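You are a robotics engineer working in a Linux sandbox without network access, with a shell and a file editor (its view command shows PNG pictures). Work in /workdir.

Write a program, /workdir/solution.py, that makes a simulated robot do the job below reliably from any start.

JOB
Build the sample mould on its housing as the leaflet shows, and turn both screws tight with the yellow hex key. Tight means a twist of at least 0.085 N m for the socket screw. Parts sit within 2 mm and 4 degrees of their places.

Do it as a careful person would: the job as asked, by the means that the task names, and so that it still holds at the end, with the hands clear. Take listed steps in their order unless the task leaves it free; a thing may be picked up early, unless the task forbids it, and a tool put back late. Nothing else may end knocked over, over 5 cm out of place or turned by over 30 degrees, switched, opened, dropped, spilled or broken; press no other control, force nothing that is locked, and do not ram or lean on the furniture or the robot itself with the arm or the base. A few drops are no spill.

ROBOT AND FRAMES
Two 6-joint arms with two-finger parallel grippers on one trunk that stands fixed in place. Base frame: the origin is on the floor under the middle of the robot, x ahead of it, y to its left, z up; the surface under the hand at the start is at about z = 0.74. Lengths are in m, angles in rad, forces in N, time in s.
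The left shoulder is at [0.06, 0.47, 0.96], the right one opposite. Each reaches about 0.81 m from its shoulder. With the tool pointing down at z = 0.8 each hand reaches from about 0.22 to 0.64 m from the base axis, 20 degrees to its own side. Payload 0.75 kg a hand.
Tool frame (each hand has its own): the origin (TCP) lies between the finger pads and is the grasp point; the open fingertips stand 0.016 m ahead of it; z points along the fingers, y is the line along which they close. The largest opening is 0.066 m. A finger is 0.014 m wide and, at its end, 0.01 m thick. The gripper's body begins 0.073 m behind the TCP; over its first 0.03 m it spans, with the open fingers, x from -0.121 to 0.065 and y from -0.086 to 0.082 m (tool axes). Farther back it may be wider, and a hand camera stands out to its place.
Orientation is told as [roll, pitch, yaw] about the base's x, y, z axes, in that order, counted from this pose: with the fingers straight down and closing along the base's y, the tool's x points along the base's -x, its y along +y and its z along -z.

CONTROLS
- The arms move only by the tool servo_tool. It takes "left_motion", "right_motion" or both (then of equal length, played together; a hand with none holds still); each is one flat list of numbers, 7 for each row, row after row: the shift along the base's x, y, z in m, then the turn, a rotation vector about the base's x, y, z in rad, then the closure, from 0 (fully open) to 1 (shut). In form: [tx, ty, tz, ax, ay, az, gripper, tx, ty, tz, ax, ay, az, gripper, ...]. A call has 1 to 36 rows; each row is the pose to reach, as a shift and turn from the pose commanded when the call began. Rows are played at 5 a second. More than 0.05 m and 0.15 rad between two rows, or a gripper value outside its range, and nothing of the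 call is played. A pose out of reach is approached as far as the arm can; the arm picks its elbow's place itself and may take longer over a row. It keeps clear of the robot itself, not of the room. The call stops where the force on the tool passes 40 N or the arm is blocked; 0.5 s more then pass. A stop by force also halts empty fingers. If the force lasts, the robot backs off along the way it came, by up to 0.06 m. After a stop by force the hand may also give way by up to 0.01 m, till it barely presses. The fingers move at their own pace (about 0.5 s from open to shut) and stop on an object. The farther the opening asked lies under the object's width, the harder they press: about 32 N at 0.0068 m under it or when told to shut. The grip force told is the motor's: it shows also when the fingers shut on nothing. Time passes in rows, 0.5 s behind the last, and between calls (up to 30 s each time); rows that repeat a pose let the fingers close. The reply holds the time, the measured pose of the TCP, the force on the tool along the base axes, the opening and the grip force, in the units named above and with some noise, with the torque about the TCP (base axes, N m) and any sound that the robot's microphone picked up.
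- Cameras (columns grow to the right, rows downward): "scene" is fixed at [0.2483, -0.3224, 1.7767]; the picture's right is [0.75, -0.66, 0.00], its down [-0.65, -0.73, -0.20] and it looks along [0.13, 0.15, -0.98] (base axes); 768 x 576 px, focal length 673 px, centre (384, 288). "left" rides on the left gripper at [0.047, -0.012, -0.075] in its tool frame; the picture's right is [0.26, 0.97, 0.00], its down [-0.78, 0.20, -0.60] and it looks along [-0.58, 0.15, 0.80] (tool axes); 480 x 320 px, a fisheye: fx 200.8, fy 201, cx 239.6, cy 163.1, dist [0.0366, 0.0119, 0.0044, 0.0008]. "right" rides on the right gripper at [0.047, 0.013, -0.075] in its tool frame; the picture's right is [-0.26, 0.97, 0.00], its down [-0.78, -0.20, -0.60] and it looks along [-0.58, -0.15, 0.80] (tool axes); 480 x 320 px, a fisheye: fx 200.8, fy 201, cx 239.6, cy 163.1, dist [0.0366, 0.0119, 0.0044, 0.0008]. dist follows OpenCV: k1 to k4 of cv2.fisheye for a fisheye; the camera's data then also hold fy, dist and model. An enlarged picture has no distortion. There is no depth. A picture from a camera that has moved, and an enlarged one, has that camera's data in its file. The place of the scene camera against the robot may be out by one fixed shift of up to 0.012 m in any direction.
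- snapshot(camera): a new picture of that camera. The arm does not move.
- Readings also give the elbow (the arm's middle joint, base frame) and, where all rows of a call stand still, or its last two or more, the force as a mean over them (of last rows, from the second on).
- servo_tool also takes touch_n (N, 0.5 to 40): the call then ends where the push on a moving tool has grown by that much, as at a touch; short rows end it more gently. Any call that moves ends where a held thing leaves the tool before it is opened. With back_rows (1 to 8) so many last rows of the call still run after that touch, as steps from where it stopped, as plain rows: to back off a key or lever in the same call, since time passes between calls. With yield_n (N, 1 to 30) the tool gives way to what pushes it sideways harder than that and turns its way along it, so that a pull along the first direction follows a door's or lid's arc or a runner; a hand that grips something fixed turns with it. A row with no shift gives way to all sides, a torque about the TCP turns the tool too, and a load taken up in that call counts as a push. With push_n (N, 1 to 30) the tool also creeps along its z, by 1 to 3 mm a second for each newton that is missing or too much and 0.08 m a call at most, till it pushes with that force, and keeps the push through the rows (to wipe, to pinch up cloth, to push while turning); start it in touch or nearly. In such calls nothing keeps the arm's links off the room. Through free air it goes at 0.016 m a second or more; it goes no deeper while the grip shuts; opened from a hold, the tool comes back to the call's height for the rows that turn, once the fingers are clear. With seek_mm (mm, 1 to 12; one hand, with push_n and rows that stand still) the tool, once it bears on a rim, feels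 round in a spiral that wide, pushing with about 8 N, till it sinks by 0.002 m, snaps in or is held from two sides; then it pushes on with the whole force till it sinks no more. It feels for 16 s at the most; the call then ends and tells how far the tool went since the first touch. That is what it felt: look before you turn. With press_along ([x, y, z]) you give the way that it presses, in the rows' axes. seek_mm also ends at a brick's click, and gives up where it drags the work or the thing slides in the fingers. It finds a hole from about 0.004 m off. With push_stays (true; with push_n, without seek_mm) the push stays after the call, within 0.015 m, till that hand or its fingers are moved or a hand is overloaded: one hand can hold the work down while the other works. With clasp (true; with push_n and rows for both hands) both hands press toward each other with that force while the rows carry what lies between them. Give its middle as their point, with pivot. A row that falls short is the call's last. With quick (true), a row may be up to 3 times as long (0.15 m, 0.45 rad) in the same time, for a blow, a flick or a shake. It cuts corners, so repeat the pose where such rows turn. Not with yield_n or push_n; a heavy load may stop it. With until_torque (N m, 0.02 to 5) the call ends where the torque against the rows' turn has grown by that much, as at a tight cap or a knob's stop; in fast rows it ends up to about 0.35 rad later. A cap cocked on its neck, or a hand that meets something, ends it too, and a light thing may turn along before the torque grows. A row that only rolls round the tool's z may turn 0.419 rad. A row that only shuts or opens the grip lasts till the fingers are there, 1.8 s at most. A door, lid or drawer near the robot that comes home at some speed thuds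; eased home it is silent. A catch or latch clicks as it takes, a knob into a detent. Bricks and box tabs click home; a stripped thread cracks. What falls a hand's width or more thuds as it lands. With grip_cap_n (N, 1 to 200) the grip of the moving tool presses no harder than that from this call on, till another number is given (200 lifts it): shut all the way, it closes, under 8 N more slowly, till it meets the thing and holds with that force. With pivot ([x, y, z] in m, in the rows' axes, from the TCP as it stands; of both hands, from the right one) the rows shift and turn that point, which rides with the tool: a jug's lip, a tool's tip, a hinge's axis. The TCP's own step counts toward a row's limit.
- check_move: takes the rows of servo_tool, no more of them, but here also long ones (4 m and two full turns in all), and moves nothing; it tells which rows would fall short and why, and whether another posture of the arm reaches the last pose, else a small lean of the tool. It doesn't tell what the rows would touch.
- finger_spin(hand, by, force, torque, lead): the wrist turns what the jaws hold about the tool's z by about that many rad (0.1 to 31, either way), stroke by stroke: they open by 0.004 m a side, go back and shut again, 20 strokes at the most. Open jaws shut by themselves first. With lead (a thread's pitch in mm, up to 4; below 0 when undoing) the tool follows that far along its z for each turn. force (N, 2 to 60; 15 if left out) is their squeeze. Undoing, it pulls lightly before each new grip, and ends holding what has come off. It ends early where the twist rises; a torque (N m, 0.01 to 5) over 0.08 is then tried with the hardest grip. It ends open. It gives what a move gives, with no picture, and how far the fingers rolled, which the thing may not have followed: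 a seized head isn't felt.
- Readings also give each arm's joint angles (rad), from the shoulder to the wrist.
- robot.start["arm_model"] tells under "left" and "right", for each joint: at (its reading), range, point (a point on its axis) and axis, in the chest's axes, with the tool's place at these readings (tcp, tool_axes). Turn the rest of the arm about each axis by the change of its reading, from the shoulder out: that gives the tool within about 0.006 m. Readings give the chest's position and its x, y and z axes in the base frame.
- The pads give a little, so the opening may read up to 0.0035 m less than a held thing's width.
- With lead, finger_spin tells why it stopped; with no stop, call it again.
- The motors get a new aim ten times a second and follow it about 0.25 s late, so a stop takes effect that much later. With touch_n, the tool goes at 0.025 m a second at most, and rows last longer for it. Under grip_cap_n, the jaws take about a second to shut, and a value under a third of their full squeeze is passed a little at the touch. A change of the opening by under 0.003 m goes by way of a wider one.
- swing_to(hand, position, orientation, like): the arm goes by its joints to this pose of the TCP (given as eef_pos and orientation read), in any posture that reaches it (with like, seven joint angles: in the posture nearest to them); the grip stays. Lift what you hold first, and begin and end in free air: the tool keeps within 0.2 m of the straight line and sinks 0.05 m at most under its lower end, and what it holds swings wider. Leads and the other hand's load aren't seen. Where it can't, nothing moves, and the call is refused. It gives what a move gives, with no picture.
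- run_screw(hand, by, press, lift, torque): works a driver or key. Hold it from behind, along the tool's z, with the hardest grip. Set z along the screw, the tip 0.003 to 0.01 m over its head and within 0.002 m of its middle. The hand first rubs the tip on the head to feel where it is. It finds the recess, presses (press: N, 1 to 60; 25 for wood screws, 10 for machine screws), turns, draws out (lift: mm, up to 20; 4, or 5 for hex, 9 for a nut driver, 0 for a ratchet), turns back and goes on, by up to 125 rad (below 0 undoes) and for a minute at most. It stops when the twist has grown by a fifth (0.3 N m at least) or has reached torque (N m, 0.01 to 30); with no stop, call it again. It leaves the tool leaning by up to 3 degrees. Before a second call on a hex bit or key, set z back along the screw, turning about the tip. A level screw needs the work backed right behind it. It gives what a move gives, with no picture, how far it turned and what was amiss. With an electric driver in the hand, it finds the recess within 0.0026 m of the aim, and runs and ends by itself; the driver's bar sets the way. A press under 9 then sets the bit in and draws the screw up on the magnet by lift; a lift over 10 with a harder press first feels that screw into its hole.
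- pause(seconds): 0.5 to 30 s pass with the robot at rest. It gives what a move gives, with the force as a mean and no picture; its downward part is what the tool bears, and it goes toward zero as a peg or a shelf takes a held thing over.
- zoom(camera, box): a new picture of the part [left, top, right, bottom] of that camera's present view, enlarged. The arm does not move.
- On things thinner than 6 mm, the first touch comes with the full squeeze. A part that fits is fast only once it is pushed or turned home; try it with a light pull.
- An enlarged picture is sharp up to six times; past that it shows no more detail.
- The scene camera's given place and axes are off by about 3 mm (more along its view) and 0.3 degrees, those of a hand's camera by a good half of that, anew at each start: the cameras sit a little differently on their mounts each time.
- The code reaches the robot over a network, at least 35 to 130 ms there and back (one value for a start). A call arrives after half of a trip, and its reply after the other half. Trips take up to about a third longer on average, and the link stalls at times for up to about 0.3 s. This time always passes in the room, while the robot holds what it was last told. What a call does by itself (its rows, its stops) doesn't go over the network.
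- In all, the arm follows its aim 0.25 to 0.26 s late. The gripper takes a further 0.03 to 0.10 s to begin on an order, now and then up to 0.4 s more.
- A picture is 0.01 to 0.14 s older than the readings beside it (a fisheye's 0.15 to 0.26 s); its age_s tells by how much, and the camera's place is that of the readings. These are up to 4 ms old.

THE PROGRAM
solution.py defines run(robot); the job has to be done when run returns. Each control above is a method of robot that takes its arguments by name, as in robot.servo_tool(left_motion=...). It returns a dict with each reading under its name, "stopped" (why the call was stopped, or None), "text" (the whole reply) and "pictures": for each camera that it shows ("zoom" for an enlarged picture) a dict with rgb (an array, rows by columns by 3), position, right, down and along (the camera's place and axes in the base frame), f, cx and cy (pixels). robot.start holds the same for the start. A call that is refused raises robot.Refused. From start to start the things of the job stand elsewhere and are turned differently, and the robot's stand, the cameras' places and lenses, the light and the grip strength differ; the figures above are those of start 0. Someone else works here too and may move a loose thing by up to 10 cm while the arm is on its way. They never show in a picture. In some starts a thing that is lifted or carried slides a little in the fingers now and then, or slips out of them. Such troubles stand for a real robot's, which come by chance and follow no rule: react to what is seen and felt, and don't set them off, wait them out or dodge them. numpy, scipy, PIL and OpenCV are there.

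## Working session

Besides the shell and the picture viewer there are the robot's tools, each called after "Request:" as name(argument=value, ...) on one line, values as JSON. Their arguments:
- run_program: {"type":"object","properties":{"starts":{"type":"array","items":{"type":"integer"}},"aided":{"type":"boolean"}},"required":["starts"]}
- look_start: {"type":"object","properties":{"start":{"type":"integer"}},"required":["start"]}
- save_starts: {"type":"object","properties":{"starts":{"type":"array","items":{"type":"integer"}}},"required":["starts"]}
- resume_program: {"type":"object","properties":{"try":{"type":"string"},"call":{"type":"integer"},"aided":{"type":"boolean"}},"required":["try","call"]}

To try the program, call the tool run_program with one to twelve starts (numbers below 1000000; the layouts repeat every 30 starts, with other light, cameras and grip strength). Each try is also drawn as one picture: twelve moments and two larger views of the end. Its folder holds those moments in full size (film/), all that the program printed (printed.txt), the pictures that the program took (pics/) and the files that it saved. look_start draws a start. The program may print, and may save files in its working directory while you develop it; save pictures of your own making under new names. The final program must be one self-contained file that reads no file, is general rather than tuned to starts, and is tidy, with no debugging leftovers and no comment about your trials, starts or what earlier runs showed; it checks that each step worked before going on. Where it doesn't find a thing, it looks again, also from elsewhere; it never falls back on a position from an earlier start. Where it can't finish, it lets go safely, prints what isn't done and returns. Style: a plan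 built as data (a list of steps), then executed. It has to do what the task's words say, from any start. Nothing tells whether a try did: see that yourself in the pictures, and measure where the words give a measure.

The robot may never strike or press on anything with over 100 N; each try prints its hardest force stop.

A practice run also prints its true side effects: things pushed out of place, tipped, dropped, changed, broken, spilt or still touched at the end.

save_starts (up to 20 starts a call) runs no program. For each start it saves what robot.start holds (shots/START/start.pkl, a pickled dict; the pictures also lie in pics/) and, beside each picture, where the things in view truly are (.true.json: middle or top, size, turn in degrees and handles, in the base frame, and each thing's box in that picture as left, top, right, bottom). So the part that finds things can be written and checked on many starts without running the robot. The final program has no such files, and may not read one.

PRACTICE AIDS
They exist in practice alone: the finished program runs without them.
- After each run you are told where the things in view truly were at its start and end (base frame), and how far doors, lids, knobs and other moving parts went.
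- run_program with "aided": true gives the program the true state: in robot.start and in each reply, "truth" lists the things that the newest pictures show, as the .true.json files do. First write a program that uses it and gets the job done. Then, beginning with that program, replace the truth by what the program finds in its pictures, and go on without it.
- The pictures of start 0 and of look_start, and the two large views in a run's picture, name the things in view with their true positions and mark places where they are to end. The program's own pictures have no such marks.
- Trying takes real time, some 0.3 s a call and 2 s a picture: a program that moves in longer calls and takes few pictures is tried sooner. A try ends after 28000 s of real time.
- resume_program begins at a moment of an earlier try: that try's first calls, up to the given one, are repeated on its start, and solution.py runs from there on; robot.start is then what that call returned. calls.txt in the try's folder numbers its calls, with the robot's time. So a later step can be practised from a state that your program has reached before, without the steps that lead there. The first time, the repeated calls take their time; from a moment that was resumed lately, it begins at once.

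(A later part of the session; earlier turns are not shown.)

```bash
cd /workdir; cat src/e_belief.py src/e_search.py src/f_arm.py
```

```text
# ---------------------------------------------------------------- what is known, and how well

class Belief:
    """The joint covariance of all poses and of the arms' errors: an extended Kalman filter."""

    def __init__(self):
        self.P = np.zeros((0, 0))
        self.slots = {}

    def enter(self, node, spread):
        """Start afresh with this node."""
        if node not in self.slots:
            self.slots[node] = slice(len(self.P), len(self.P) + len(spread))
            self.P = block_diag(self.P, spread)
        self.fade(node, np.zeros(len(spread)), spread)

    def loosen(self, node, spread):
        self.fade(node, np.ones(len(spread)), spread)

    def fade(self, node, kept, spread):
        slot = self.slots[node]
        self.P[slot] *= kept[:, None]
        self.P[:, slot] *= kept
        self.P[slot, slot] += spread

    def sensitivity(self, nodes):
        G = np.zeros((6 * len(nodes), len(self.P)))
        for k, node in enumerate(nodes):
            G[6 * k:6 * k + 6, self.slots[node]] = node.sensitivity()
        return G

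    def spread(self, nodes):
        G = self.sensitivity(nodes)
        return G @ self.P @ G.T + 1e-12 * np.eye(len(G))

    def fit(self, views, things, blockers=()):
        nodes = [n for node in list(things) + [view.node for view in views] for n in node.lineage()]
        free = [node for node in dict.fromkeys(nodes) if node in self.slots]
        return Fit(views, things, free, self.spread(free), blockers)

    def absorb(self, fit):
        """Take over a fit's result, and what follows from it for everything else."""
        offset = fit.offset()
        fit.undo()
        gain = np.linalg.solve(fit.prior, self.sensitivity(fit.free) @ self.P).T
        self.P -= gain @ (fit.prior - fit.covariance) @ gain.T
        self.P = (self.P + self.P.T) / 2
        for node, slot in self.slots.items():
            node.correct(gain[slot] @ offset)


# ---------------------------------------------------------------- searching a picture for things

# How many there are, their hue in degrees (or 'dark' or 'grey'), their turns of symmetry, and whether they tip over.
Sort = namedtuple('Sort', 'count colour folds tips')
SORTS = {
    'leaflet': Sort(1, 'white', 1, False), 'housing': Sort(1, 'grey', 2, False), 'pin rack': Sort(1, 'dark', 1, False),
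    'screw rack': Sort(1, 'dark', 1, False), 'key stand': Sort(1, 'dark', 2, False),
    'cavity plate': Sort(1, -149, 2, False), 'retainer plate': Sort(1, 6, 2, False), 'ejector plate': Sort(1, 140, 2, False),
    'core plate': Sort(1, 'grey', 2, False), 'key': Sort(1, 54, 2, True), 'insert': Sort(1, 38, 2, False),
    'bush': Sort(1, 'grey', 2, True), 'spring': Sort(2, 53, 12, True), 'pin': Sort(2, 'grey', 12, True),
    'screw': Sort(2, 'grey', 12, True),
}
FURNITURE = ('leaflet', 'housing', 'pin rack', 'screw rack', 'key stand')
BERTHS = {'pin': ('pin rack', [(-55, 0, 4), (-18, 0, 4)]), 'key': ('key stand', [(0, 0, 4)])}


@lru_cache(None)
def laden(kind):
    """A thing's shape; a rack's with all that belongs in it."""
    shape = Shape().join(SHAPES[kind], (0, 0, 0))
    for guest, (rack, places) in BERTHS.items():
        for place in places if rack == kind else ():
            shape.join(SHAPES[guest], place)
    return shape


@lru_cache(None)
def attitudes_of(kind):
    """The ways in which a thing rests on a level surface, upright first."""
    shape, sort = SHAPES[kind], SORTS[kind]
    planes = ConvexHull(shape.corners).equations
    heights = -(planes[:, :3] @ shape.middle + planes[:, 3])
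    attitudes = [np.eye(4)]
    for normal, height in zip(planes[:, :3], heights) if sort.tips else ():
        stable = height < 0.022 and (planes[:, :3] @ normal * height <= heights + 1e-6).all()
        if stable and (normal[2] < 0.9 or kind in ('bush', 'screw')) and all(abs(normal[2] + T[2, 2]) > 0.06 for T in attitudes):
            R = Rotation.align_vectors([-UP], [normal])[0].as_matrix()
            attitudes.append(pose(UP * height - R @ shape.middle, R))
    return attitudes


def grounded(kind, turn):
    """The pose in which a thing, turned so, touches the level, with its middle over the origin."""
    shape, R = SHAPES[kind], rot(turn)
    return pose(-UP * ((shape.corners - shape.middle) @ R[2]).min() - R @ shape.middle, R)


def leanings_of(kind):
    """The attitudes of a part that has fallen."""
    return [grounded(kind, heading(k * np.pi / count) * tilt * DEG)
            for tilt, count in ((12, 3), (24, 4), (36, 6), (52, 4), (70, 4), (90, 2), (180, 1)) for k in range(count)]


def levelled(kind, T):
    """The nearest pose in which a part lies flat on the table, either way up."""
    R = Rotation.align_vectors([UP * np.copysign(1, T[2, 2])], [T[:3, 2]])[0] * Rotation.from_matrix(T[:3, :3])
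    return shifted(grounded(kind, R.as_rotvec()), np.r_[carry(T, SHAPES[kind].middle)[:2], TABLE])


def lies_flat(kind, T):
    return abs(T[2, 2]) > np.cos(3 * DEG) and abs(T[2, 3] - levelled(kind, T)[2, 3]) < 4 * MM


def flip_of(kind):
    return turned(np.eye(4), (np.pi, 0, 0), UP * BLOCKS[kind] * MM)


def askew(thing, eye, across, along, turn):
    """The spread of a part that may be off by so many mm across and along the line of sight, and turned any way."""
    ray = thing.world[:3, :3].T @ unit(thing.middle - eye)
    return spread_of(across, turn) + np.outer(np.r_[ray, 0, 0, 0], np.r_[ray, 0, 0, 0]) * (along * MM) ** 2


class Search:
    """Tries a thing's edges and colour at the likely spots that a view shows, and fits the best guesses."""

    def __init__(self, view, area):
        self.view, self.area = view, area
        self.eye = view.node.world[:3, 3]
        spots = self.grid(0.01)
        pixels, depths = view.project(spots)
        self.coarse = view.part(pixels.min(0) - 0.15 * view.f, pixels.max(0) + 0.15 * view.f,
                                min(1.0, 1400 * np.median(depths) / view.f))
        self.scale = self.coarse.f / np.median(depths)
        table = np.median(self.coarse.colours(self.coarse.project(spots[view.clear(spots, [])])[0]), 0)
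        red, green, blue = np.moveaxis(np.log((self.coarse.smooth + 10) / (table + 10)), -1, 0)
        self.tint, self.light = red - (green + blue) / 2 + 0.866j * (green - blue), (red + green + blue) / 3
        self.busy = np.max(oriented_edges(self.coarse.smooth, 10), 0) * np.float32(1 / 255)

    def grid(self, step, margin=0.0):
        (x0, x1), (y0, y1) = self.area
        spots = np.stack(np.meshgrid(np.arange(x0, x1, step), np.arange(y0, y1, step), TABLE), -1).reshape(-1, 3)
        pixels, depths = self.view.project(spots)
        return spots[self.view.inside(pixels, -margin * self.view.f / np.maximum(depths, 0.1)[:, None]) & (depths > 0.05)]

    def lookup(self, image, pixels):
        at = np.clip(pixels + 0.5, 0, self.coarse.size - 1).astype(np.int32)
        return image[at[..., 1], at[..., 0]]

    def likeness(self, colour):
        """How well each pixel has this colour."""
        strength = np.abs(self.tint)
        if isinstance(colour, str):
            shade = {'dark': -self.light / 0.35, 'white': 1 + self.light / 0.1, 'grey': 1}[colour]
            return np.clip(2 - strength / 0.15, 0, 1) * np.clip(shade, 0, 1)
        astray = np.abs(wrap(np.angle(self.tint) - colour * DEG)) / DEG
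        return np.clip(strength / 0.25, 0, 1) * np.clip(2 - astray / 10, 0, 1)

    def cover(self, bodies, grown):
        """The pixels that these bodies fill, grown by so many metres."""
        filled = np.zeros(self.coarse.size[::-1], np.uint8)
        for shape, T in bodies:
            for solid in shape.solids:
                pixels, depths = self.coarse.project(carry(T, solid.corners))
                if depths.min() > 0.005:
                    outline = cv2.convexHull(pixels.astype(np.int32))
                    cv2.fillConvexPoly(filled, outline, 1)
                    cv2.polylines(filled, [outline], True, 1, max(1, int(2 * grown * self.scale)))
        return filled

    def shifted_pixels(self, points, shifts):
        R = self.coarse.node.world[:3, :3]
        local = ((points - self.eye) @ R).astype(np.float32) + (shifts @ R).astype(np.float32)[:, None]
        return np.float32(self.coarse.centre) + np.float32(self.coarse.f) * local[..., :2] / local[..., 2:]

    def along_rays(self, spots, rise):
        return spots + (self.eye - spots) * rise / (self.eye[2] - spots[:, 2:])

    def promising(self, kind, spots, evidence, most=1500):
        """The spots at which this evidence gathers to about the thing's size."""
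        if SHAPES[kind].radius > 0.1:
            return spots
        reach = 2 * int(0.8 * SHAPES[kind].radius * self.scale) + 1
        blob = cv2.blur(evidence, (reach, reach)) - 0.8 * cv2.blur(evidence, (2 * reach + 1, 2 * reach + 1))
        blob = self.lookup(blob, self.coarse.project(spots + SHAPES[kind].middle * UP)[0])
        best = np.argsort(-blob)[:most]
        return spots[best[blob[best] > 0.15 * blob.max(initial=0)]]

    def lots(self, kind, known, step, free, likeness):
        """Where a thing may stand: each lot of spots with its attitudes, the pixels that count, and a doubt."""
        attitudes, everywhere = attitudes_of(kind), np.ones_like(free)
        rack, places = BERTHS.get(kind, (None, None))
        for thing in known:
            if thing.kind == rack:
                yield carry(thing.world, np.array(places) * MM), attitudes[:1], everywhere, -0.2
        coloured = SORTS[kind].colour != 'grey'
        spots, evidence = self.grid(step, SHAPES[kind].radius / 2), likeness * (1 if coloured else self.busy)
        yield self.promising(kind, spots, evidence * free), attitudes, free, 0.0
        tops = [np.zeros((0, 3))]
        for thing in known if kind not in FURNITURE and SHAPES[kind].radius < 0.04 else ():
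            for solid in thing.shape.solids if 0.05 < thing.shape.radius < 0.2 and thing.kind != 'key' else ():
                local = carry(inv(thing.world), spots) * [1, 1, 0] + UP * solid.corners[:, 2].max()
                local = local[np.linalg.norm((local - solid.middle)[:, :2], axis=1) < solid.radius]
                tops.append(carry(thing.world, local[(local @ solid.planes[:, :3].T + solid.planes[:, 3]).max(1) < 1e-4]))
        yield self.promising(kind, np.vstack(tops), evidence), attitudes, everywhere, 0.1 if coloured else 0.35

    def fallen_lots(self, kind, known, step, free, likeness):
        """Where a part may have fallen: anywhere, and also onto the housing."""
        grey = SORTS[kind].colour == 'grey'
        spots = self.promising(kind, self.grid(step), likeness * (self.busy * free if grey else 1), 150)
        perches = self.along_rays(spots, 0.05)
        near = [np.linalg.norm(perches - t.middle, axis=1) < 0.09 for t in known if t.kind == 'housing']
        yield np.vstack([spots] + [perches[which] for which in near]), leanings_of(kind), np.ones_like(free), 0.05 + 0.1 * grey

    def guesses(self, kind, spots, attitudes, counted, likeness, step):
        """The thing at these spots, in these attitudes and at every heading; the likeliest first."""
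        shape, found = laden(kind), []
        blur = int(np.clip(round(0.7 * step * self.scale), 2, 12))
        cells = np.floor((self.coarse.project(spots)[0] - self.coarse.centre) / self.coarse.f / 0.3) @ [1, 100]
        for attitude in attitudes:
            folds = SORTS[kind].folds if abs(attitude[2, 2]) > 0.99 else 1
            count = 1 if folds == 12 else int(np.clip(np.pi * shape.radius / step, 12, 90) / folds)
            rise = (carry(attitude, shape.middle) - shape.middle)[2]
            feet = self.along_rays(spots, rise) - UP * rise
            for yaw, cell in product(np.arange(count) * 2 * np.pi / folds / count, np.unique(cells)):
                here = feet[cells == cell]
                probe = Node(flat(np.median(here, 0), yaw) @ attitude, shape=shape)
                if kind == 'leaflet' and probe.T[0, 1] < 0.7:
                    continue
                shifts = here - np.median(here, 0)
                trace = Trace(self.coarse, probe, [probe], [], max(4, shape.radius * self.scale / 5), whole=True)
                pixels = self.shifted_pixels(trace.points, shifts)
                edges = self.coarse.straight_evidence(blur, trace.directions, pixels)
                weights = self.lookup(counted, pixels) * self.coarse.inside(pixels)
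                tint = self.lookup(likeness, self.shifted_pixels(carry(probe.T, shape.inner), shifts)).mean(1)
                scores = ((edges - 0.1) * weights).sum(1) / (len(trace.points) + 1) + 0.3 * tint
                found += [(scores[k], shifted(probe.T, shifts[k])) for k in np.argsort(-scores)[:12]]
        return [T for _, T in sorted(found, key=lambda guess: -guess[0])]

    def appraise(self, probe, known, step, free, likeness, fallen):
        """Fit one guess. Its worth grows with its edges and its colour, and falls with clutter round it."""
        tipped, back = tilt_of(probe.T) > 0.05, probe.T[:3, :3].T
        spread = spread_of((step / MM, step / MM, 0.1 + tipped), (0.1 + 4 * tipped, 0.1 + 4 * tipped,
                                                                 min(step / probe.shape.radius / DEG, 12)), back)
        if fallen:
            spread = askew(probe, self.eye, step / MM, 15, 8)
        view = self.view.around(probe.corners, 3 * step * self.view.f / norm(probe.middle - self.eye))
        if probe.kind == 'leaflet':
            view = self.coarse
        fit = Fit([view], [probe], [probe], spread, known).run(1000 if fallen else 200)
        body = [(probe.shape, probe.T)]
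        inner = carry(probe.T, probe.shape.inner)
        if any(t.shape.distance(carry(inv(t.world), np.vstack([inner, probe.middle])), MM) < -2 * MM for t in known
               if not fallen and t.kind != BERTHS.get(probe.kind, [None])[0]):
            return -1.0
        seen, whole = Trace(view, probe, [probe] + known, [], 3), Trace(view, probe, [probe], [], 3, whole=True)
        edges = view.straight_evidence(1, seen.directions, seen.pixels).sum()
        edges /= np.sqrt((len(seen.pixels) + 10) * (len(whole.pixels) + 10))
        halo = (self.cover(body, 0.008) > self.cover(body, 0.003)) & (free > 0)
        clutter = 1.5 * self.busy[halo].sum() / (halo.sum() + 50)
        if not isinstance(SORTS[probe.kind].colour, str):
            rim = (self.cover(body, 0.005) > self.cover(body, 0.001)) & (free > 0)
            clutter += likeness[rim].sum() / (rim.sum() + 50)
        tint = self.lookup(likeness, self.coarse.project(inner)[0]).mean()
        return edges + 0.3 * (tint - 1) - clutter + 0.5 * fit.quality()

    def find(self, kind, known, fallen=False):
        """Guesses at one more thing of this kind, each with its worth."""
        step = np.clip(laden(kind).radius / 7, 0.002, 0.012)
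        free = 1 - self.cover([(t.shape, t.world) for t in known] + self.view.screens, 0.002)
        likeness, options = self.likeness(SORTS[kind].colour), []
        for spots, attitudes, counted, doubt in (self.fallen_lots if fallen else self.lots)(kind, known, step, free, likeness):
            tried = []
            for T in self.guesses(kind, spots, attitudes, counted, likeness, step):
                probe = Thing(kind, T)
                probe.shape = laden(kind)
                facing = T[:2, 0] if SORTS[kind].folds == 1 else T[:2, 2]
                outline = np.r_[probe.corners.min(0), probe.corners.max(0), 0.1 * T[2, 2], probe.shape.radius * facing]
                if all(np.abs(outline - other).max() > 2 * step for other in tried):
                    tried.append(outline)
                    worth = self.appraise(probe, known, step, counted if doubt > 0 and not fallen else free, likeness, fallen)
                    sunk = max(TABLE - 5 * MM - probe.corners[:, 2].min(), 0) * fallen
                    options.append((worth - doubt - (0.02 if fallen else 0.06) * tilt_of(T) - sunk / 0.03, probe.T))
                if len(tried) >= min(5 + 2 * len(attitudes), 20):
                    break
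        return options


# ---------------------------------------------------------------- the arms

WIDEST = 0.066
ERROR_SIZES = np.r_[np.array([0.7, 0.7, 0.7, 1.0, 3.0, 3.0]) * DEG, np.ones(3) * 8 * MM]
WOBBLE = np.r_[np.ones(3) * 1.0 * MM, np.ones(3) * 0.3 * DEG]
JITTER = np.r_[np.ones(3) * 0.1 * MM, np.ones(3) * 0.05 * DEG]
AIM_WEIGHTS = np.array([1, 1, 0.4, 0.025, 0.025, 0.025])
SAG = np.array([0, 50, 22, 75, 40, 0]) * 1e-3
GIVE = np.array([9, 4.6, 4, 12.5, 11.3, 50]) * 1e-3
STICKING = np.array([3, 10, 10.5, 3.5, 5, 4]) * 1e-3
JOINT_COSTS = np.array([0.1, 0.05, 0.05, 0.14, 0.14, 0.03])
CREEP_SHARES = np.array([0.85, 0.8, 0.7, 0.6, 0.6, 0.6])
CREEP_STEPS = np.array([0.5, 1.2, 1.65, 2, 2, 2]) * 1e-3


class Trouble(Exception):
    """A step went wrong in a way that another go may mend."""


class Stopped(Trouble):
    """The robot ended a move early."""


class Arm(Node):
    """One arm; the node is the pose where its tool truly is.

    The errors are the offsets of the six joints, the shift of the arm's base, and a rest that
    changes with the posture. The joints stick and sag, so each one is commanded beyond its aim.
    """

    def __init__(self, robot, side, belief):
        super().__init__(np.eye(4))
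        self.robot, self.side, self.belief = robot, side, belief
        self.sign = 1 if side == 'left' else -1
        self.chain = Chain(robot.start['arm_model'][side], np.array(robot.start['chest position']))
        self.errors = np.zeros(15)
        self.learnt, self.urge, self.restless = np.zeros((2, 6)), np.zeros(6), False
        self.opening, self.held, self.gripped, self.other = WIDEST, None, 0.0, None
        self.press, self.hop, self.mishaps = 0.0, None, []
        self.q = self.command = np.array(robot.start[side + '_joint angles'])[Chain.REAL]
        belief.enter(self, np.diag(np.r_[ERROR_SIZES, WOBBLE] ** 2))
        self.sense(robot.start)
        picture = robot.start['pictures'][side]
        self.camera = Node(inv(self.T) @ camera_pose(picture), self)
        self.lens = picture['f'], np.array([picture['cx'], picture['cy']]), np.array(picture['rgb'].shape[1::-1])
        belief.enter(self.camera, spread_of((2, 2, 3), 0.2))

    def true_pose(self, q):
        return nudged(shifted(self.chain.fk(q + self.errors[:6]), self.errors[6:9]), self.errors[9:])

    def joints_for(self, T):
        """The joint readings at which the tool is truly at this pose, or None."""
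        q = self.chain.ik(shifted(nudged(T, -self.errors[9:]), -self.errors[6:9]))
        return None if q is None else q - self.errors[:6]

    def sensitivity(self):
        G = np.c_[self.chain.jacobian(self.q + self.errors[:6]), np.eye(6)[:, :3], np.eye(6)]
        return block_diag(self.T[:3, :3].T, self.T[:3, :3].T) @ G

    def correct(self, step):
        self.errors += step
        self.T = self.true_pose(self.q)

    def sense(self, reply):
        axes = Rotation.from_euler('xyz', reply[self.side + '_orientation']).as_matrix() @ TOOL_DOWN
        coarse = np.array(reply[self.side + '_joint angles'])[Chain.REAL]
        q = self.chain.ik(pose(reply[self.side + '_eef_pos'], axes))
        q = coarse if q is None or np.abs(q - coarse).max() > 0.1 else q
        kept = np.exp(-norm(q - self.q) / 0.6)
        self.errors[9:] *= kept
        self.belief.fade(self, np.r_[np.ones(9), np.full(6, kept)],
                         np.diag(np.r_[np.zeros(9), WOBBLE ** 2 * (1 - kept ** 2) + JITTER ** 2]))
        self.q, self.T = q, self.true_pose(q)
        self.width = reply[self.side + '_grip_width']
        self.wrench = np.r_[reply[self.side + '_wrist_force'], reply[self.side + '_torque']]
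        self.shape = hand_shape(round(self.width / MM), self.sign)

    def call(self, control, **arguments):
        reply = getattr(self.robot, control)(**arguments)
        self.sense(reply)
        self.other.sense(reply)
        self.restless, self.urge = True, np.zeros(6)
        return reply

    def rest(self):
        """Take the strain off the joints, which would go on creeping towards their commands."""
        if self.restless:
            self.swing(self.q - self.band(self.q).mean(0))
            self.restless = False

    def bodies(self, q=None, loaded=True):
        """The shapes of the hand, of the two links and of the load, each with its pose."""
        q = self.q if q is None else q
        T, (_, points, axes) = self.true_pose(q), self.chain.frames(q)
        found = [(self.shape, T)]
        for a, b in (points[1:3], points[2:4]):
            along = unit(b - a)
            found.append((LINK_SHAPE, pose(a, np.c_[np.cross(axes[1], along), axes[1], along])))
        return found + ([(self.held.shape, T @ self.held.T)] if self.held and loaded else [])

    def band(self, q):
        """By how much each joint ends beyond its command when it turns forward (first row) and backward."""
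        T, points, axes = self.chain.frames(q)
        lever, outer = (np.cross(at - points, axes)[:, 2] for at in ((T[:3, 3] + points[3]) / 2, T[:3, 3]))
        load = (WEIGHTS.get(self.held.kind, 0) if self.held else 0) - self.press
        middle = SAG * lever + GIVE * outer * load
        half = STICKING * (1 + np.array([0, 2.3 * lever[1] + 0.16 * outer[1] * load, 0, 0, 0, 0]))
        return np.array([middle - half, middle + half]) + self.learnt

    def play(self, commands, openings=None, **stops):
        """Send joint commands as rows of poses."""
        openings = [self.opening] * len(commands) if openings is None else openings
        rows, last = [], self.command
        for command, opening in zip(commands, openings):
            step = gap(self.chain.fk(last), self.chain.fk(command))
            count = 1 + int(max(norm(step[:3]) / 0.044, norm(step[3:]) / 0.14))
            rows += [(last + (command - last) * (k + 1) / count, opening) for k in range(count)]
            last = command
        for first in range(0, len(rows), 36):
            begin = self.chain.fk(self.command)
            motion = [np.r_[gap(begin, self.chain.fk(command)), np.clip(1 - opening / WIDEST, 0, 1)]
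                      for command, opening in rows[first:first + 36]]
            self.command, self.opening = rows[first:first + 36][-1]
            self.check(self.call('servo_tool', **{self.side + '_motion': np.concatenate(motion).tolist()}, **stops))

    def swing(self, command):
        """Send one joint command. This is far more exact than a row."""
        T = self.chain.fk(command)
        try:
            reply = self.call('swing_to', hand=self.side, position=T[:3, 3].tolist(),
                              orientation=Rotation.from_matrix(T[:3, :3] @ TOOL_DOWN).as_euler('xyz').tolist(),
                              like=np.insert(command, 2, 0).tolist())
        except self.robot.Refused:
            return self.play([command])
        self.command = command
        self.check(reply)

    @property
    def emptied(self):
        return self.held is not None and self.width < self.gripped - 1.8 * MM

    def check(self, reply):
        if reply['stopped']:
            self.command = self.q
            self.learnt[:] = 0
        if self.emptied:
            raise Trouble(f'the {self.held.kind} has left the {self.side} hand')
        if reply['stopped']:
            raise Stopped(f'the {self.side} hand was stopped: {reply["stopped"]}')

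    def commands_for(self, path):
        """The commands that give these joint readings, and which way each joint turns last (or 0)."""
        lag, anchor, ways, commands = self.q - self.command, self.q, np.zeros(6), []
        for q in path:
            turning = np.abs(q - anchor) > 0.3e-3
            ways = np.where(turning, np.sign(q - anchor), ways)
            anchor = np.where(turning, q, anchor)
            command = q - np.where(ways == 0, lag, np.where(ways > 0, *self.band(q)))
            command[2] = max(command[2], self.chain.crook + 0.08)
            commands.append(command)
        return commands, ways

    def follow(self, path, **stops):
        """Go through these joint readings, one to a row."""
        self.learnt *= 0.5
        self.play(self.commands_for(path)[0], **stops)

    def step_to(self, q, free=True):
        """One short move. In free air, learn from where the joints end."""
        before = self.q
        (command,), ways = self.commands_for([q])
        slack = command - (q - before) - self.command
        if np.abs(q - before).max() > 8e-3 and np.abs(slack).max() > 12e-3:
            self.swing(self.command + 0.85 * slack)
        self.swing(command)
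        if free:
            stuck = (self.q - before) * ways < np.minimum(0.3 * np.abs(q - before), 1.5e-3)
            news = (self.q - q) * np.abs(ways) - stuck * ways * 0.05 * np.ptp(self.band(q), axis=0)
            self.learnt += np.where(ways > 0, [news, 0.3 * news], [0.3 * news, news])
            self.learnt = np.clip(self.learnt, -0.02, 0.02)

    def line_to(self, T, stride):
        """The joint readings along a straight line, so many metres apart."""
        step = gap(self.T, T)
        count = 1 + int(max(norm(step[:3]) / stride, norm(step[3:]) / (4 * stride)))
        path = [self.joints_for(between(self.T, T, (k + 1) / count)) for k in range(count)]
        if any(q is None for q in path) or np.abs(np.diff([self.q] + path, axis=0)).max() > 1.5:
            raise Trouble(f'the {self.side} hand cannot reach that far')
        return path

    def glide(self, T, stride=0.025, free=True):
        for q in self.line_to(T, stride):
            self.step_to(q, free)

    def miss(self, T, point):
        return np.r_[carry(T, point) - carry(self.T, point), gap(self.T, T)[3:]]

    def creep(self, T, point):
        """One step of a slow servo that brings a point of the tool to its place in this pose."""
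        A = self.chain.jacobian(self.q + self.errors[:6], point) * AIM_WEIGHTS[:, None]
        step = np.linalg.solve(A.T @ A + np.diag(JOINT_COSTS ** 2), A.T @ (self.miss(T, point) * AIM_WEIGHTS))
        urge = np.clip(np.where(step * self.urge > 0, self.urge + 0.28 * step, 1e-6 * step), -0.012, 0.012)
        band = self.band(self.q)
        lead = CREEP_SHARES * np.ptp(band, axis=0) / 2 * np.clip(step / CREEP_STEPS, -1, 1)
        self.swing(self.q - band.mean(0) + lead + 0.52 * step + urge)
        self.urge = urge

    def settle(self, T, point, sideways, height, tries=8):
        """Creep till the point is within so many mm of its place."""
        for _ in range(tries):
            miss = self.miss(T, point) / MM
            if norm(miss[:2]) < sideways and abs(miss[2]) < height:
                return
            self.creep(T, point)

    def grip(self, opening, pace=0.008):
        """Open or shut the fingers, by so many metres a row."""
        self.rest()
        count = int(np.clip(abs(opening - self.width) / pace, 1, 8))
        self.play([self.command] * (count + 2), list(np.linspace(self.width, opening, count + 1)[1:]) + [opening] * 2)
        return self.width

    def fisheye(self, points, T=None):
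        """Where points lie in the hand camera's picture."""
        f, centre, _ = self.lens
        local = carry(inv((self.T if T is None else T) @ self.camera.T), points)
        aside = np.linalg.norm(local[:, :2], axis=1, keepdims=True) + 1e-9
        angle = np.arctan2(aside, local[:, 2:])
        return centre + f * angle * (1 + 0.04 * angle ** 2) * local[:, :2] / aside
```

```bash
cd /workdir; cat src/g_cell.py src/g_survey.py
```

```text
# ---------------------------------------------------------------- the work cell: free paths and looks

def tool_pose(position, yaw, tilt=0.0):
    """The tool pointing down and, by the tilt, towards the heading that its camera looks in."""
    return pose(position, rot(UP * yaw) @ rot([0, -tilt, 0]) @ TOOL_DOWN)


class Cell:
    """The robot and all that is known of the things before it."""

    def __init__(self, robot):
        self.robot, self.belief, self.things, self.errand = robot, Belief(), [], None
        self.arms = [Arm(robot, side, self.belief) for side in ('left', 'right')]
        self.arms[0].other, self.arms[1].other = self.arms[::-1]
        self.overview = robot.start['pictures']['scene']
        self.scene = Node(camera_pose(self.overview))
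        self.belief.enter(self.scene, spread_of((5, 5, 8), 0.3))
        self.rest_poses = {arm: self.rest_pose(arm) for arm in self.arms}

    @property
    def housing(self):
        return self.all_of('housing')[0]

    def add(self, kind, T, spread):
        thing = Thing(kind, T)
        self.things.append(thing)
        self.belief.enter(thing, spread)
        return thing

    def all_of(self, kind):
        return [thing for thing in self.things if thing.kind == kind]

    def obstacles(self, without=(), table=TABLE):
        bodies = [(t.shape, t.world) for t in self.things if t not in without and t.parent not in self.arms]
        return Obstacles(bodies + [(PLATFORM, np.eye(4))], table)

    # -- moving

    def raised(self, arm, q, height):
        """The posture with the tool lifted: straight up or, near the end of its reach, round the shoulder."""
        T, points, axes = arm.chain.frames(q)
        wrist = points[3] - points[0]
        far = norm(wrist + UP * height) > max(norm(wrist), 0.6)
        lifted = arm.chain.ik(shifted(T, rot(-axes[1] * height / norm(wrist)) @ wrist - wrist if far else UP * height))
        return q if lifted is None or np.abs(lifted - q).max() > 1.2 else lifted

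    def routes(self, arm, goal):
        """Ways to a posture, by their corners: direct, over the top, drawn in, and at last by random ones."""
        start, random = arm.q, np.random.default_rng(0)

        def by_way_of(height, middle):
            up, down = ([q] + [self.raised(arm, q, h) for h in sorted({0.04, height})] for q in (start, goal))
            return up + middle + down[::-1]

        def tucked(q):
            return np.array([q[0], -0.35, 1.75, 0, 1.5, q[5]])

        if np.abs(goal - start).max() < 0.5:
            yield [start, goal]
        for height in (0.04, 0.09, 0.15, 0.22):
            yield by_way_of(height, [])
        for height, middle in product((0.08, 0.16), ([(start + goal) / 2], [start, goal])):
            yield by_way_of(height, [tucked(q) for q in middle])
        for _ in range(25):
            q = tucked((start + goal) / 2) + random.normal(size=6) * [0.4, 0.3, 0.25, 0.4, 0.3, 0.8]
            if arm.chain.room(q) > 0.1 and q[4] > 0.3:
                yield by_way_of(random.uniform(0.05, 0.2), [q])

    def rows_along(self, arm, corners):
        """Joint readings along a route, one to a row, with rounded corners and a soft start and stop."""
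        fine = np.vstack([np.linspace(a, b, 9)[:-1] for a, b in zip(corners, corners[1:])] + corners[-1:])
        poses = [arm.chain.fk(q) for q in fine]
        steps = [gap(a, b) for a, b in zip(poses, poses[1:])]
        clock = np.cumsum([0] + [max(norm(s[:3]) / 0.036, norm(s[3:]) / 0.125, 1e-6) for s in steps])
        times = np.linspace(0, clock[-1], int(clock[-1]) + 2)
        rows = np.array([np.interp(times, clock, column) for column in fine.T]).T
        padded = np.vstack([rows[:1], rows, rows[-1:], rows[-1:]])
        return (padded[:-2] + padded[1:-1] + padded[2:]) / 3

    def free_route(self, arm, goal, care=1.0):
        obstacles, partner = self.obstacles(), Obstacles(arm.other.bodies(), 0)
        ends = [(arm.true_pose(q)[:3, 3], obstacles.room(arm.bodies(q), 0.02)) for q in (arm.q, goal)]
        apart = min(0.045, 0.8 * partner.room(arm.bodies(), 0.06))

        def free(q):
            bodies = arm.bodies(q)
            margin = min([0.02 * care] + [min(0.7 * care * room, room) - MM + 0.15 * care * norm(bodies[0][1][:3, 3] - at)
                                          for at, room in ends])
            return obstacles.room(bodies, 0.02) >= margin and partner.room(bodies, 0.05) >= apart

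        for corners in self.routes(arm, goal) if free(goal) else ():
            rows = self.rows_along(arm, corners)
            if all(free(q) for q in rows[::-1]) and all(free(q) for q in (rows[1:] + rows[:-1]) / 2):
                return list(rows)
        return None

    def travel(self, arm, T, alone=False):
        """Bring the tool to a pose by the roomiest kind of path; the other arm makes way if need be."""
        goal = arm.joints_for(T)
        self.errand = self.errand if alone else (arm, T)
        if goal is None or arm.chain.room(goal) < 0:
            raise Trouble(f'the {arm.side} hand cannot reach its place')
        for care in (1.0, 0.55, 0.55, 0.25):
            rows = self.free_route(arm, goal, care)
            if rows:
                return self.go(arm, rows)
            if care < 1 and not alone:
                with suppress(Trouble):
                    self.park(arm.other, alone=True)
        raise Trouble(f'the {arm.side} hand has no free path')

    def go(self, arm, rows):
        """Follow a route: step by step where it is narrow."""
        obstacles = self.obstacles()
        for narrow, stretch in groupby(rows, lambda q: obstacles.room(arm.bodies(q), 0.011) < 0.011):
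            stretch = list(stretch)
            if narrow:
                for q in stretch:
                    arm.step_to(q)
            else:
                arm.follow(stretch + stretch[-1:])

    def open_hand(self, arm, opening):
        """Raise the empty hand till its fingers have room to move, and set them."""
        obstacles, hand = self.obstacles(), hand_shape(round(WIDEST / MM), arm.sign)
        postures = [self.raised(arm, arm.q, height) for height in np.arange(0, 0.16, 0.02)]
        count = np.argmax([obstacles.room([(hand, arm.true_pose(q))], 0.008) >= 0.008 for q in postures])
        if count:
            arm.follow(postures[1:count + 1] + postures[count:count + 1])
        arm.play([arm.command] * 2, [opening] * 2)

    def rest_pose(self, arm):
        """A pose beside the robot in which this arm hides little of the table from the scene camera."""
        spots = box_corners(np.arange(0.22, 0.8, 0.04), np.arange(-0.7, 0.6, 0.04), (TABLE,))
        options = []
        for swing in arm.sign * np.array([1.2, 1.7, 2.2, 2.6]):
            T = tool_pose(arm.chain.shoulder + 0.265 * heading(swing) + UP * 0.12, swing)
            seen = in_sight(self.scene.world[:3, 3], spots, [], arm.bodies(arm.joints_for(T)))
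            options.append((0.01 * abs(swing) - seen.mean(), T))
        return min(options, key=lambda option: option[0])[1]

    def parked(self, arm):
        return norm(gap(arm.T, self.rest_poses[arm])[:3]) < 0.06

    def park(self, arm, alone=False):
        if not self.parked(arm):
            self.travel(arm, self.rest_poses[arm], alone)

    # -- looking

    def screens(self):
        hands = [(hand_shape(round(arm.width / MM), arm.sign, False), arm.T) for arm in self.arms]
        return hands + [body for arm in self.arms for body in arm.bodies()[1:3]]

    def zoom(self, camera, pixels, size, least, node):
        """An enlarged view that takes in these pixels."""
        low, high = pixels.min(0), pixels.max(0)
        extent = np.minimum(np.maximum(high - low, least), size)
        corner = np.clip((low + high - extent) / 2, 0, size - extent)
        box = [int(v) for v in np.r_[corner, corner + extent]]
        picture = self.robot.zoom(camera=camera, box=box)['pictures']['zoom']
        return View(picture, node, self.screens())

    def hand_view(self, arm, points, margin=10):
        arm.rest()
        size = arm.lens[2]
        pixels = arm.fisheye(points)
        pixels = np.clip(np.vstack([pixels - margin, pixels + margin]), size * [0.14, 0.02], size * [0.86, 0.98])
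        return self.zoom(arm.side, pixels, size, 56, arm.camera)

    def scene_view(self, points, margin=8):
        whole = View(self.overview, self.scene)
        pixels = whole.project(points)[0]
        return self.zoom('scene', np.vstack([pixels - margin, pixels + margin]), whole.size, whole.size / 6, self.scene)

    def study(self, views, things, sure=(), least=0.45, tries=800):
        """Fit the things to the views. If the views bear them out, and each sure one too, learn from it and return the fit."""
        things = [t for t in things if any(v.inside(v.project(t.corners)[0], -20).any() for v in views) or t in sure]
        if not things:
            return None
        fit = self.belief.fit(views, things, self.things).run(tries)
        if min([fit.quality()] + [fit.quality([thing]) for thing in sure]) < least:
            fit.undo()
            return None
        self.belief.absorb(fit)
        return fit

    def sights(self):
        return [thing for thing in self.things if thing.kind != 'leaflet']

    def find_fingertips(self, arm):
        """Learn where the camera sits against the open fingers."""
        tips = Node(np.eye(4), arm, fingertip_shape(arm.width / MM))
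        view = self.hand_view(arm, carry(arm.T, np.vstack(tips.shape.lines)))
        view.screens = []
        fit = self.belief.fit([view], [tips]).run(2000)
        if fit.quality() < 0.7:
            fit.undo()
            return False
        self.belief.absorb(fit)
        return True

    def calibrate(self, side):
        """Learn an arm's errors from wide views of the table in different postures."""
        arm, learnt = self.arms[side == 'right'], []
        self.park(arm.other)
        bearing = np.arctan2(*(self.housing.middle - arm.chain.shoulder)[1::-1])
        for k, (reach, swing, yaw, tilt) in enumerate(((0.33, 0, 0, 0.2), (0.42, 0.4, -1.2, 0.3), (0.36, -0.15, 1.3, 0))):
            position = arm.chain.shoulder + reach * heading(bearing + arm.sign * swing) - UP * (0.01 + 0.015 * k)
            self.travel(arm, tool_pose(position, bearing + arm.sign * yaw, tilt))
            if k == 0:
                self.find_fingertips(arm)
            view = self.hand_view(arm, carry(arm.camera.world, [[-0.7, -0.6, 1], [0.7, 0.45, 1]]), 0)
            learnt.append(bool(self.study([view], self.sights(), tries=2000)))
        if not any(learnt):
            raise Trouble(f'the {side} hand does not recognise the table')

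    def vantage(self, arm, marks, avoid, floor=TABLE):
        """A pose from which this arm sees the marks well, and across the other arm's line of sight."""
        target = marks.mean(0)
        options = [arm.T]
        for distance, azimuth, slope, angle in product((0.17, 0.23, 0.3, 0.4), range(0, 360, 20), (20, 35, 50), (40, 52)):
            T = tool_pose((0, 0, 0), azimuth * DEG, (90 - slope - angle) * DEG)
            way = heading(azimuth * DEG) * np.cos(slope * DEG) - UP * np.sin(slope * DEG)
            options.append(shifted(T, target - distance * way - carry(T, arm.camera.T[:3, 3])))
        eyes = (np.array(options) @ arm.camera.T)[:, :3, 3]
        distances = np.linalg.norm(target - eyes, axis=1)
        alike = (target - eyes) @ unit(target - arm.other.camera.world[:3, 3]) / distances
        costs = 0.5 * strain(arm, np.array(options)) + (distances / 0.2) ** 2 + 5 * alike ** 2
        framed = np.abs(arm.fisheye(marks) / arm.lens[2] - 0.5).max() < 0.33
        costs[0] += -1.5 if framed else np.inf
        obstacles, partner, best = self.obstacles(table=floor), Obstacles(avoid, 0), (np.inf, None)
        for k in np.argsort(costs):
            if costs[k] >= best[0]:
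                break
            q = arm.joints_for(options[k])
            bodies = [] if q is None else arm.bodies(q)
            if bodies and obstacles.room(bodies, 0.03) >= 0.03 and partner.room(bodies, 0.06) >= 0.06:
                seen = in_sight(eyes[k], marks, [body[:2] for body in obstacles.bodies], bodies[:1] + avoid[:3])
                best = min(best, (costs[k] + 8 * (1 - seen.mean()) ** 2, k))
        return None if best[1] is None else options[best[1]]


# ---------------------------------------------------------------- keeping track of the things

FOUND = 0.68
BENCH = np.array([[-0.272, 0.32], [-0.52, 0.52]])
IN_STAND = spread_of((1, 1, 0.3), (1.5, 1.5, 2))


class Surveyor(Cell):
    """Finds the things, at first and whenever one has gone astray."""

    def __init__(self, robot):
        super().__init__(robot)
        self.letdowns, self.scanned, self.stocked = [], None, False

    @property
    def area(self):
        if not self.all_of('housing'):
            return (0.3, 1.0), (-0.5, 0.45)
        return self.housing.middle[:2, None] + BENCH

    def on_table(self, points):
        """Are these points over the bench that the housing is bolted to?"""
        offsets = (points - self.housing.middle)[:, :2]
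        return ((offsets > BENCH[:, 0] + 0.018) & (offsets < BENCH[:, 1] - 0.018)).all()

    def missing(self):
        return [kind for kind, sort in SORTS.items() for _ in range(sort.count - len(self.all_of(kind)))]

    def forget(self, thing):
        self.things.remove(thing)
        self.letdowns.append((thing.kind, thing.middle))

    def scan(self):
        """The scene camera's whole view, pieced together from enlarged pictures."""
        whole = self.robot.snapshot(camera='scene')['pictures']['scene']
        rgb = cv2.resize(np.asarray(whole['rgb'])[..., :3], None, fx=4, fy=4, interpolation=cv2.INTER_CUBIC)
        height, width = np.array(rgb.shape[:2]) // 4
        for row, column in product(range(4), repeat=2):
            box = [int(v) // 4 for v in (column * width, row * height, (column + 1) * width, (row + 1) * height)]
            tile = np.asarray(self.robot.zoom(camera='scene', box=box)['pictures']['zoom']['rgb'])[..., :3]
            tile = cv2.resize(tile, (int(width), int(height)))
            part = rgb[row * height:(row + 1) * height, column * width:(column + 1) * width]
            part[:] = np.clip(tile * np.median((part[::8, ::8] + 1.0) / (tile[::8, ::8] + 1.0)), 0, 255)
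        picture = dict(rgb=rgb, f=4 * whole['f'], cx=4 * whole['cx'], cy=4 * whole['cy'])
        return View(picture, self.scene, self.screens() + [(PLATFORM, np.eye(4))])

    def lay(self, thing, T):
        """Take up a new pose for a part that may have tumbled."""
        flat_down = lies_flat(thing.kind, T)
        thing.T = levelled(thing.kind, T) if flat_down else T
        self.belief.enter(thing, spread_of((5, 5, 0.05), (0.1, 0.1, 3), T[:3, :3].T) if flat_down else spread_of(4, 3))

    def enrol(self, kind, T, fallen):
        tipped = tilt_of(T) > 0.1 or kind in ('pin', 'key')
        spread = spread_of((20, 20, 0.05 + 0.5 * tipped), (0.05 + 2 * tipped, 0.05 + 2 * tipped, 4), T[:3, :3].T)
        gap_below = carry(T, SHAPES[kind].corners)[:, 2].min() - TABLE
        thing = self.add(kind, shifted(T, -UP * gap_below * (abs(gap_below) < 3 * MM)), spread)
        if fallen:
            self.lay(thing, T)
        if kind == 'key' and tilt_of(T) < 0.2 and self.all_of('key stand'):
            thing.parent = self.all_of('key stand')[0]
            thing.T = flat(UP * 4 * MM, yaw_of(inv(thing.parent.world) @ T))
            self.belief.enter(thing, IN_STAND)
        return thing

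    def likeliest(self, search, kind, fallen):
        """The best guess at a missing thing. From afar, places that have let a close look down count less."""
        letdowns = [at for other, at in self.letdowns if other == kind and search.view.node is self.scene]
        options = [(worth - sum(0.25 for at in letdowns if norm(at - carry(T, SHAPES[kind].middle)) < 0.006), T, fallen)
                   for worth, T in search.find(kind, self.things, fallen)]
        best = max(options + [(0, None, fallen)], key=lambda option: option[0])
        log('seek', kind, fallen, np.round(sorted([o[0] for o in options])[::-1][:3], 2), None if best[1] is None else (np.round(best[1][:3, 3], 3), round(yaw_of(best[1]) / DEG), round(tilt_of(best[1]) / DEG)))
        return best

    def seek(self, view, area=None):
        """Search a view for the things that are missing."""
        search, known = Search(view, self.area if area is None else area), len(self.things)
        for kind in self.missing():
            search.area = self.area if area is None else area
            best = self.likeliest(search, kind, False)
            if kind in BLOCKS and best[0] < (1.0 if self.stocked else FOUND):
                best = max(best, self.likeliest(search, kind, True), key=lambda option: option[0])
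            if best[0] > FOUND:
                self.enrol(kind, *best[1:])
        if len(self.things) > known:
            self.belief.absorb(self.belief.fit([search.coarse], self.sights(), self.things).fine((4, 3)))

    def check_loose(self, view):
        """Forget the things that this view should show and doesn't; were there any?"""
        known = len(self.things)
        for thing in [t for t in self.things if t.kind == 'leaflet' or t.parent is None and not t.fixed]:
            fit = self.belief.fit([view.around(thing.corners, 30)], [thing], self.things).run()
            fit.undo()
            if fit.seen.get(thing, 0) > 60 and fit.quality() < 0.4:
                self.things.remove(thing)
        return len(self.things) < known

    def survey(self):
        for arm in self.arms:
            self.park(arm)
        earlier, self.scanned = self.scanned, self.scan()
        if self.missing():
            self.seek(self.scanned)
        if earlier and self.check_loose(self.scanned):
            self.seek(self.scanned)
        self.look_round(['housing'])

    def unseen(self, points):
        view = self.scanned
        return ~(view.inside(view.project(points)[0], 40) & view.clear(points, self.things))

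    def look_at(self, point):
        """Search the table round a point with a hand's camera, from high enough to miss unknown things."""
        marks = point + box_corners((-0.08, 0, 0.08), (-0.08, 0, 0.08), (0,))
        arm = min(self.arms, key=lambda arm: norm(arm.chain.shoulder - point))
        self.park(arm.other)
        T = self.vantage(arm, marks, [], TABLE + 0.1)
        if T is not None:
            self.travel(arm, T)
            arm.mishaps.append(T)
            view = self.hand_view(arm, np.vstack([marks, marks + UP * 0.05]), 15)
            self.study([view], self.sights())
            self.seek(view, np.clip(point[:2, None] + np.array([-0.11, 0.11]), *np.transpose(self.area)[..., None]))

    def look_round(self, wanted):
        """Look for what is wanted and missing: where it was last thought to be, then where the scene camera can't see."""
        (x0, x1), (y0, y1) = self.area
        points = box_corners(np.linspace(x0 + 0.07, x1 - 0.2, 3), np.linspace(y0 + 0.08, y1 - 0.08, 7), (TABLE,))
        around = box_corners(np.linspace(-0.07, 0.07, 5), np.linspace(-0.07, 0.07, 5), (0.01,))
        lost = [at * [1, 1, 0] + UP * TABLE for kind, at in self.letdowns[::-1] if kind in wanted and kind in self.missing()]
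        for point in lost[:2] + sorted(points, key=lambda point: -self.unseen(point + around).mean()):
            if set(wanted) & set(self.missing()):
                self.look_at(point)

    def take_stock(self):
        """Look for every thing, and make sure of those that the job cannot start without."""
        self.stocked = True
        self.look_round(SORTS)
        lacking = [kind for kind in self.missing() if kind in FURNITURE + ('key',)]
        if lacking:
            raise Trouble('not to be seen: ' + ', '.join(lacking))

    def find(self, kind):
        """Make sure that the things of this kind are known. Those that were hidden may show by now."""
        if self.missing():
            self.survey()
            self.look_round([kind])
```

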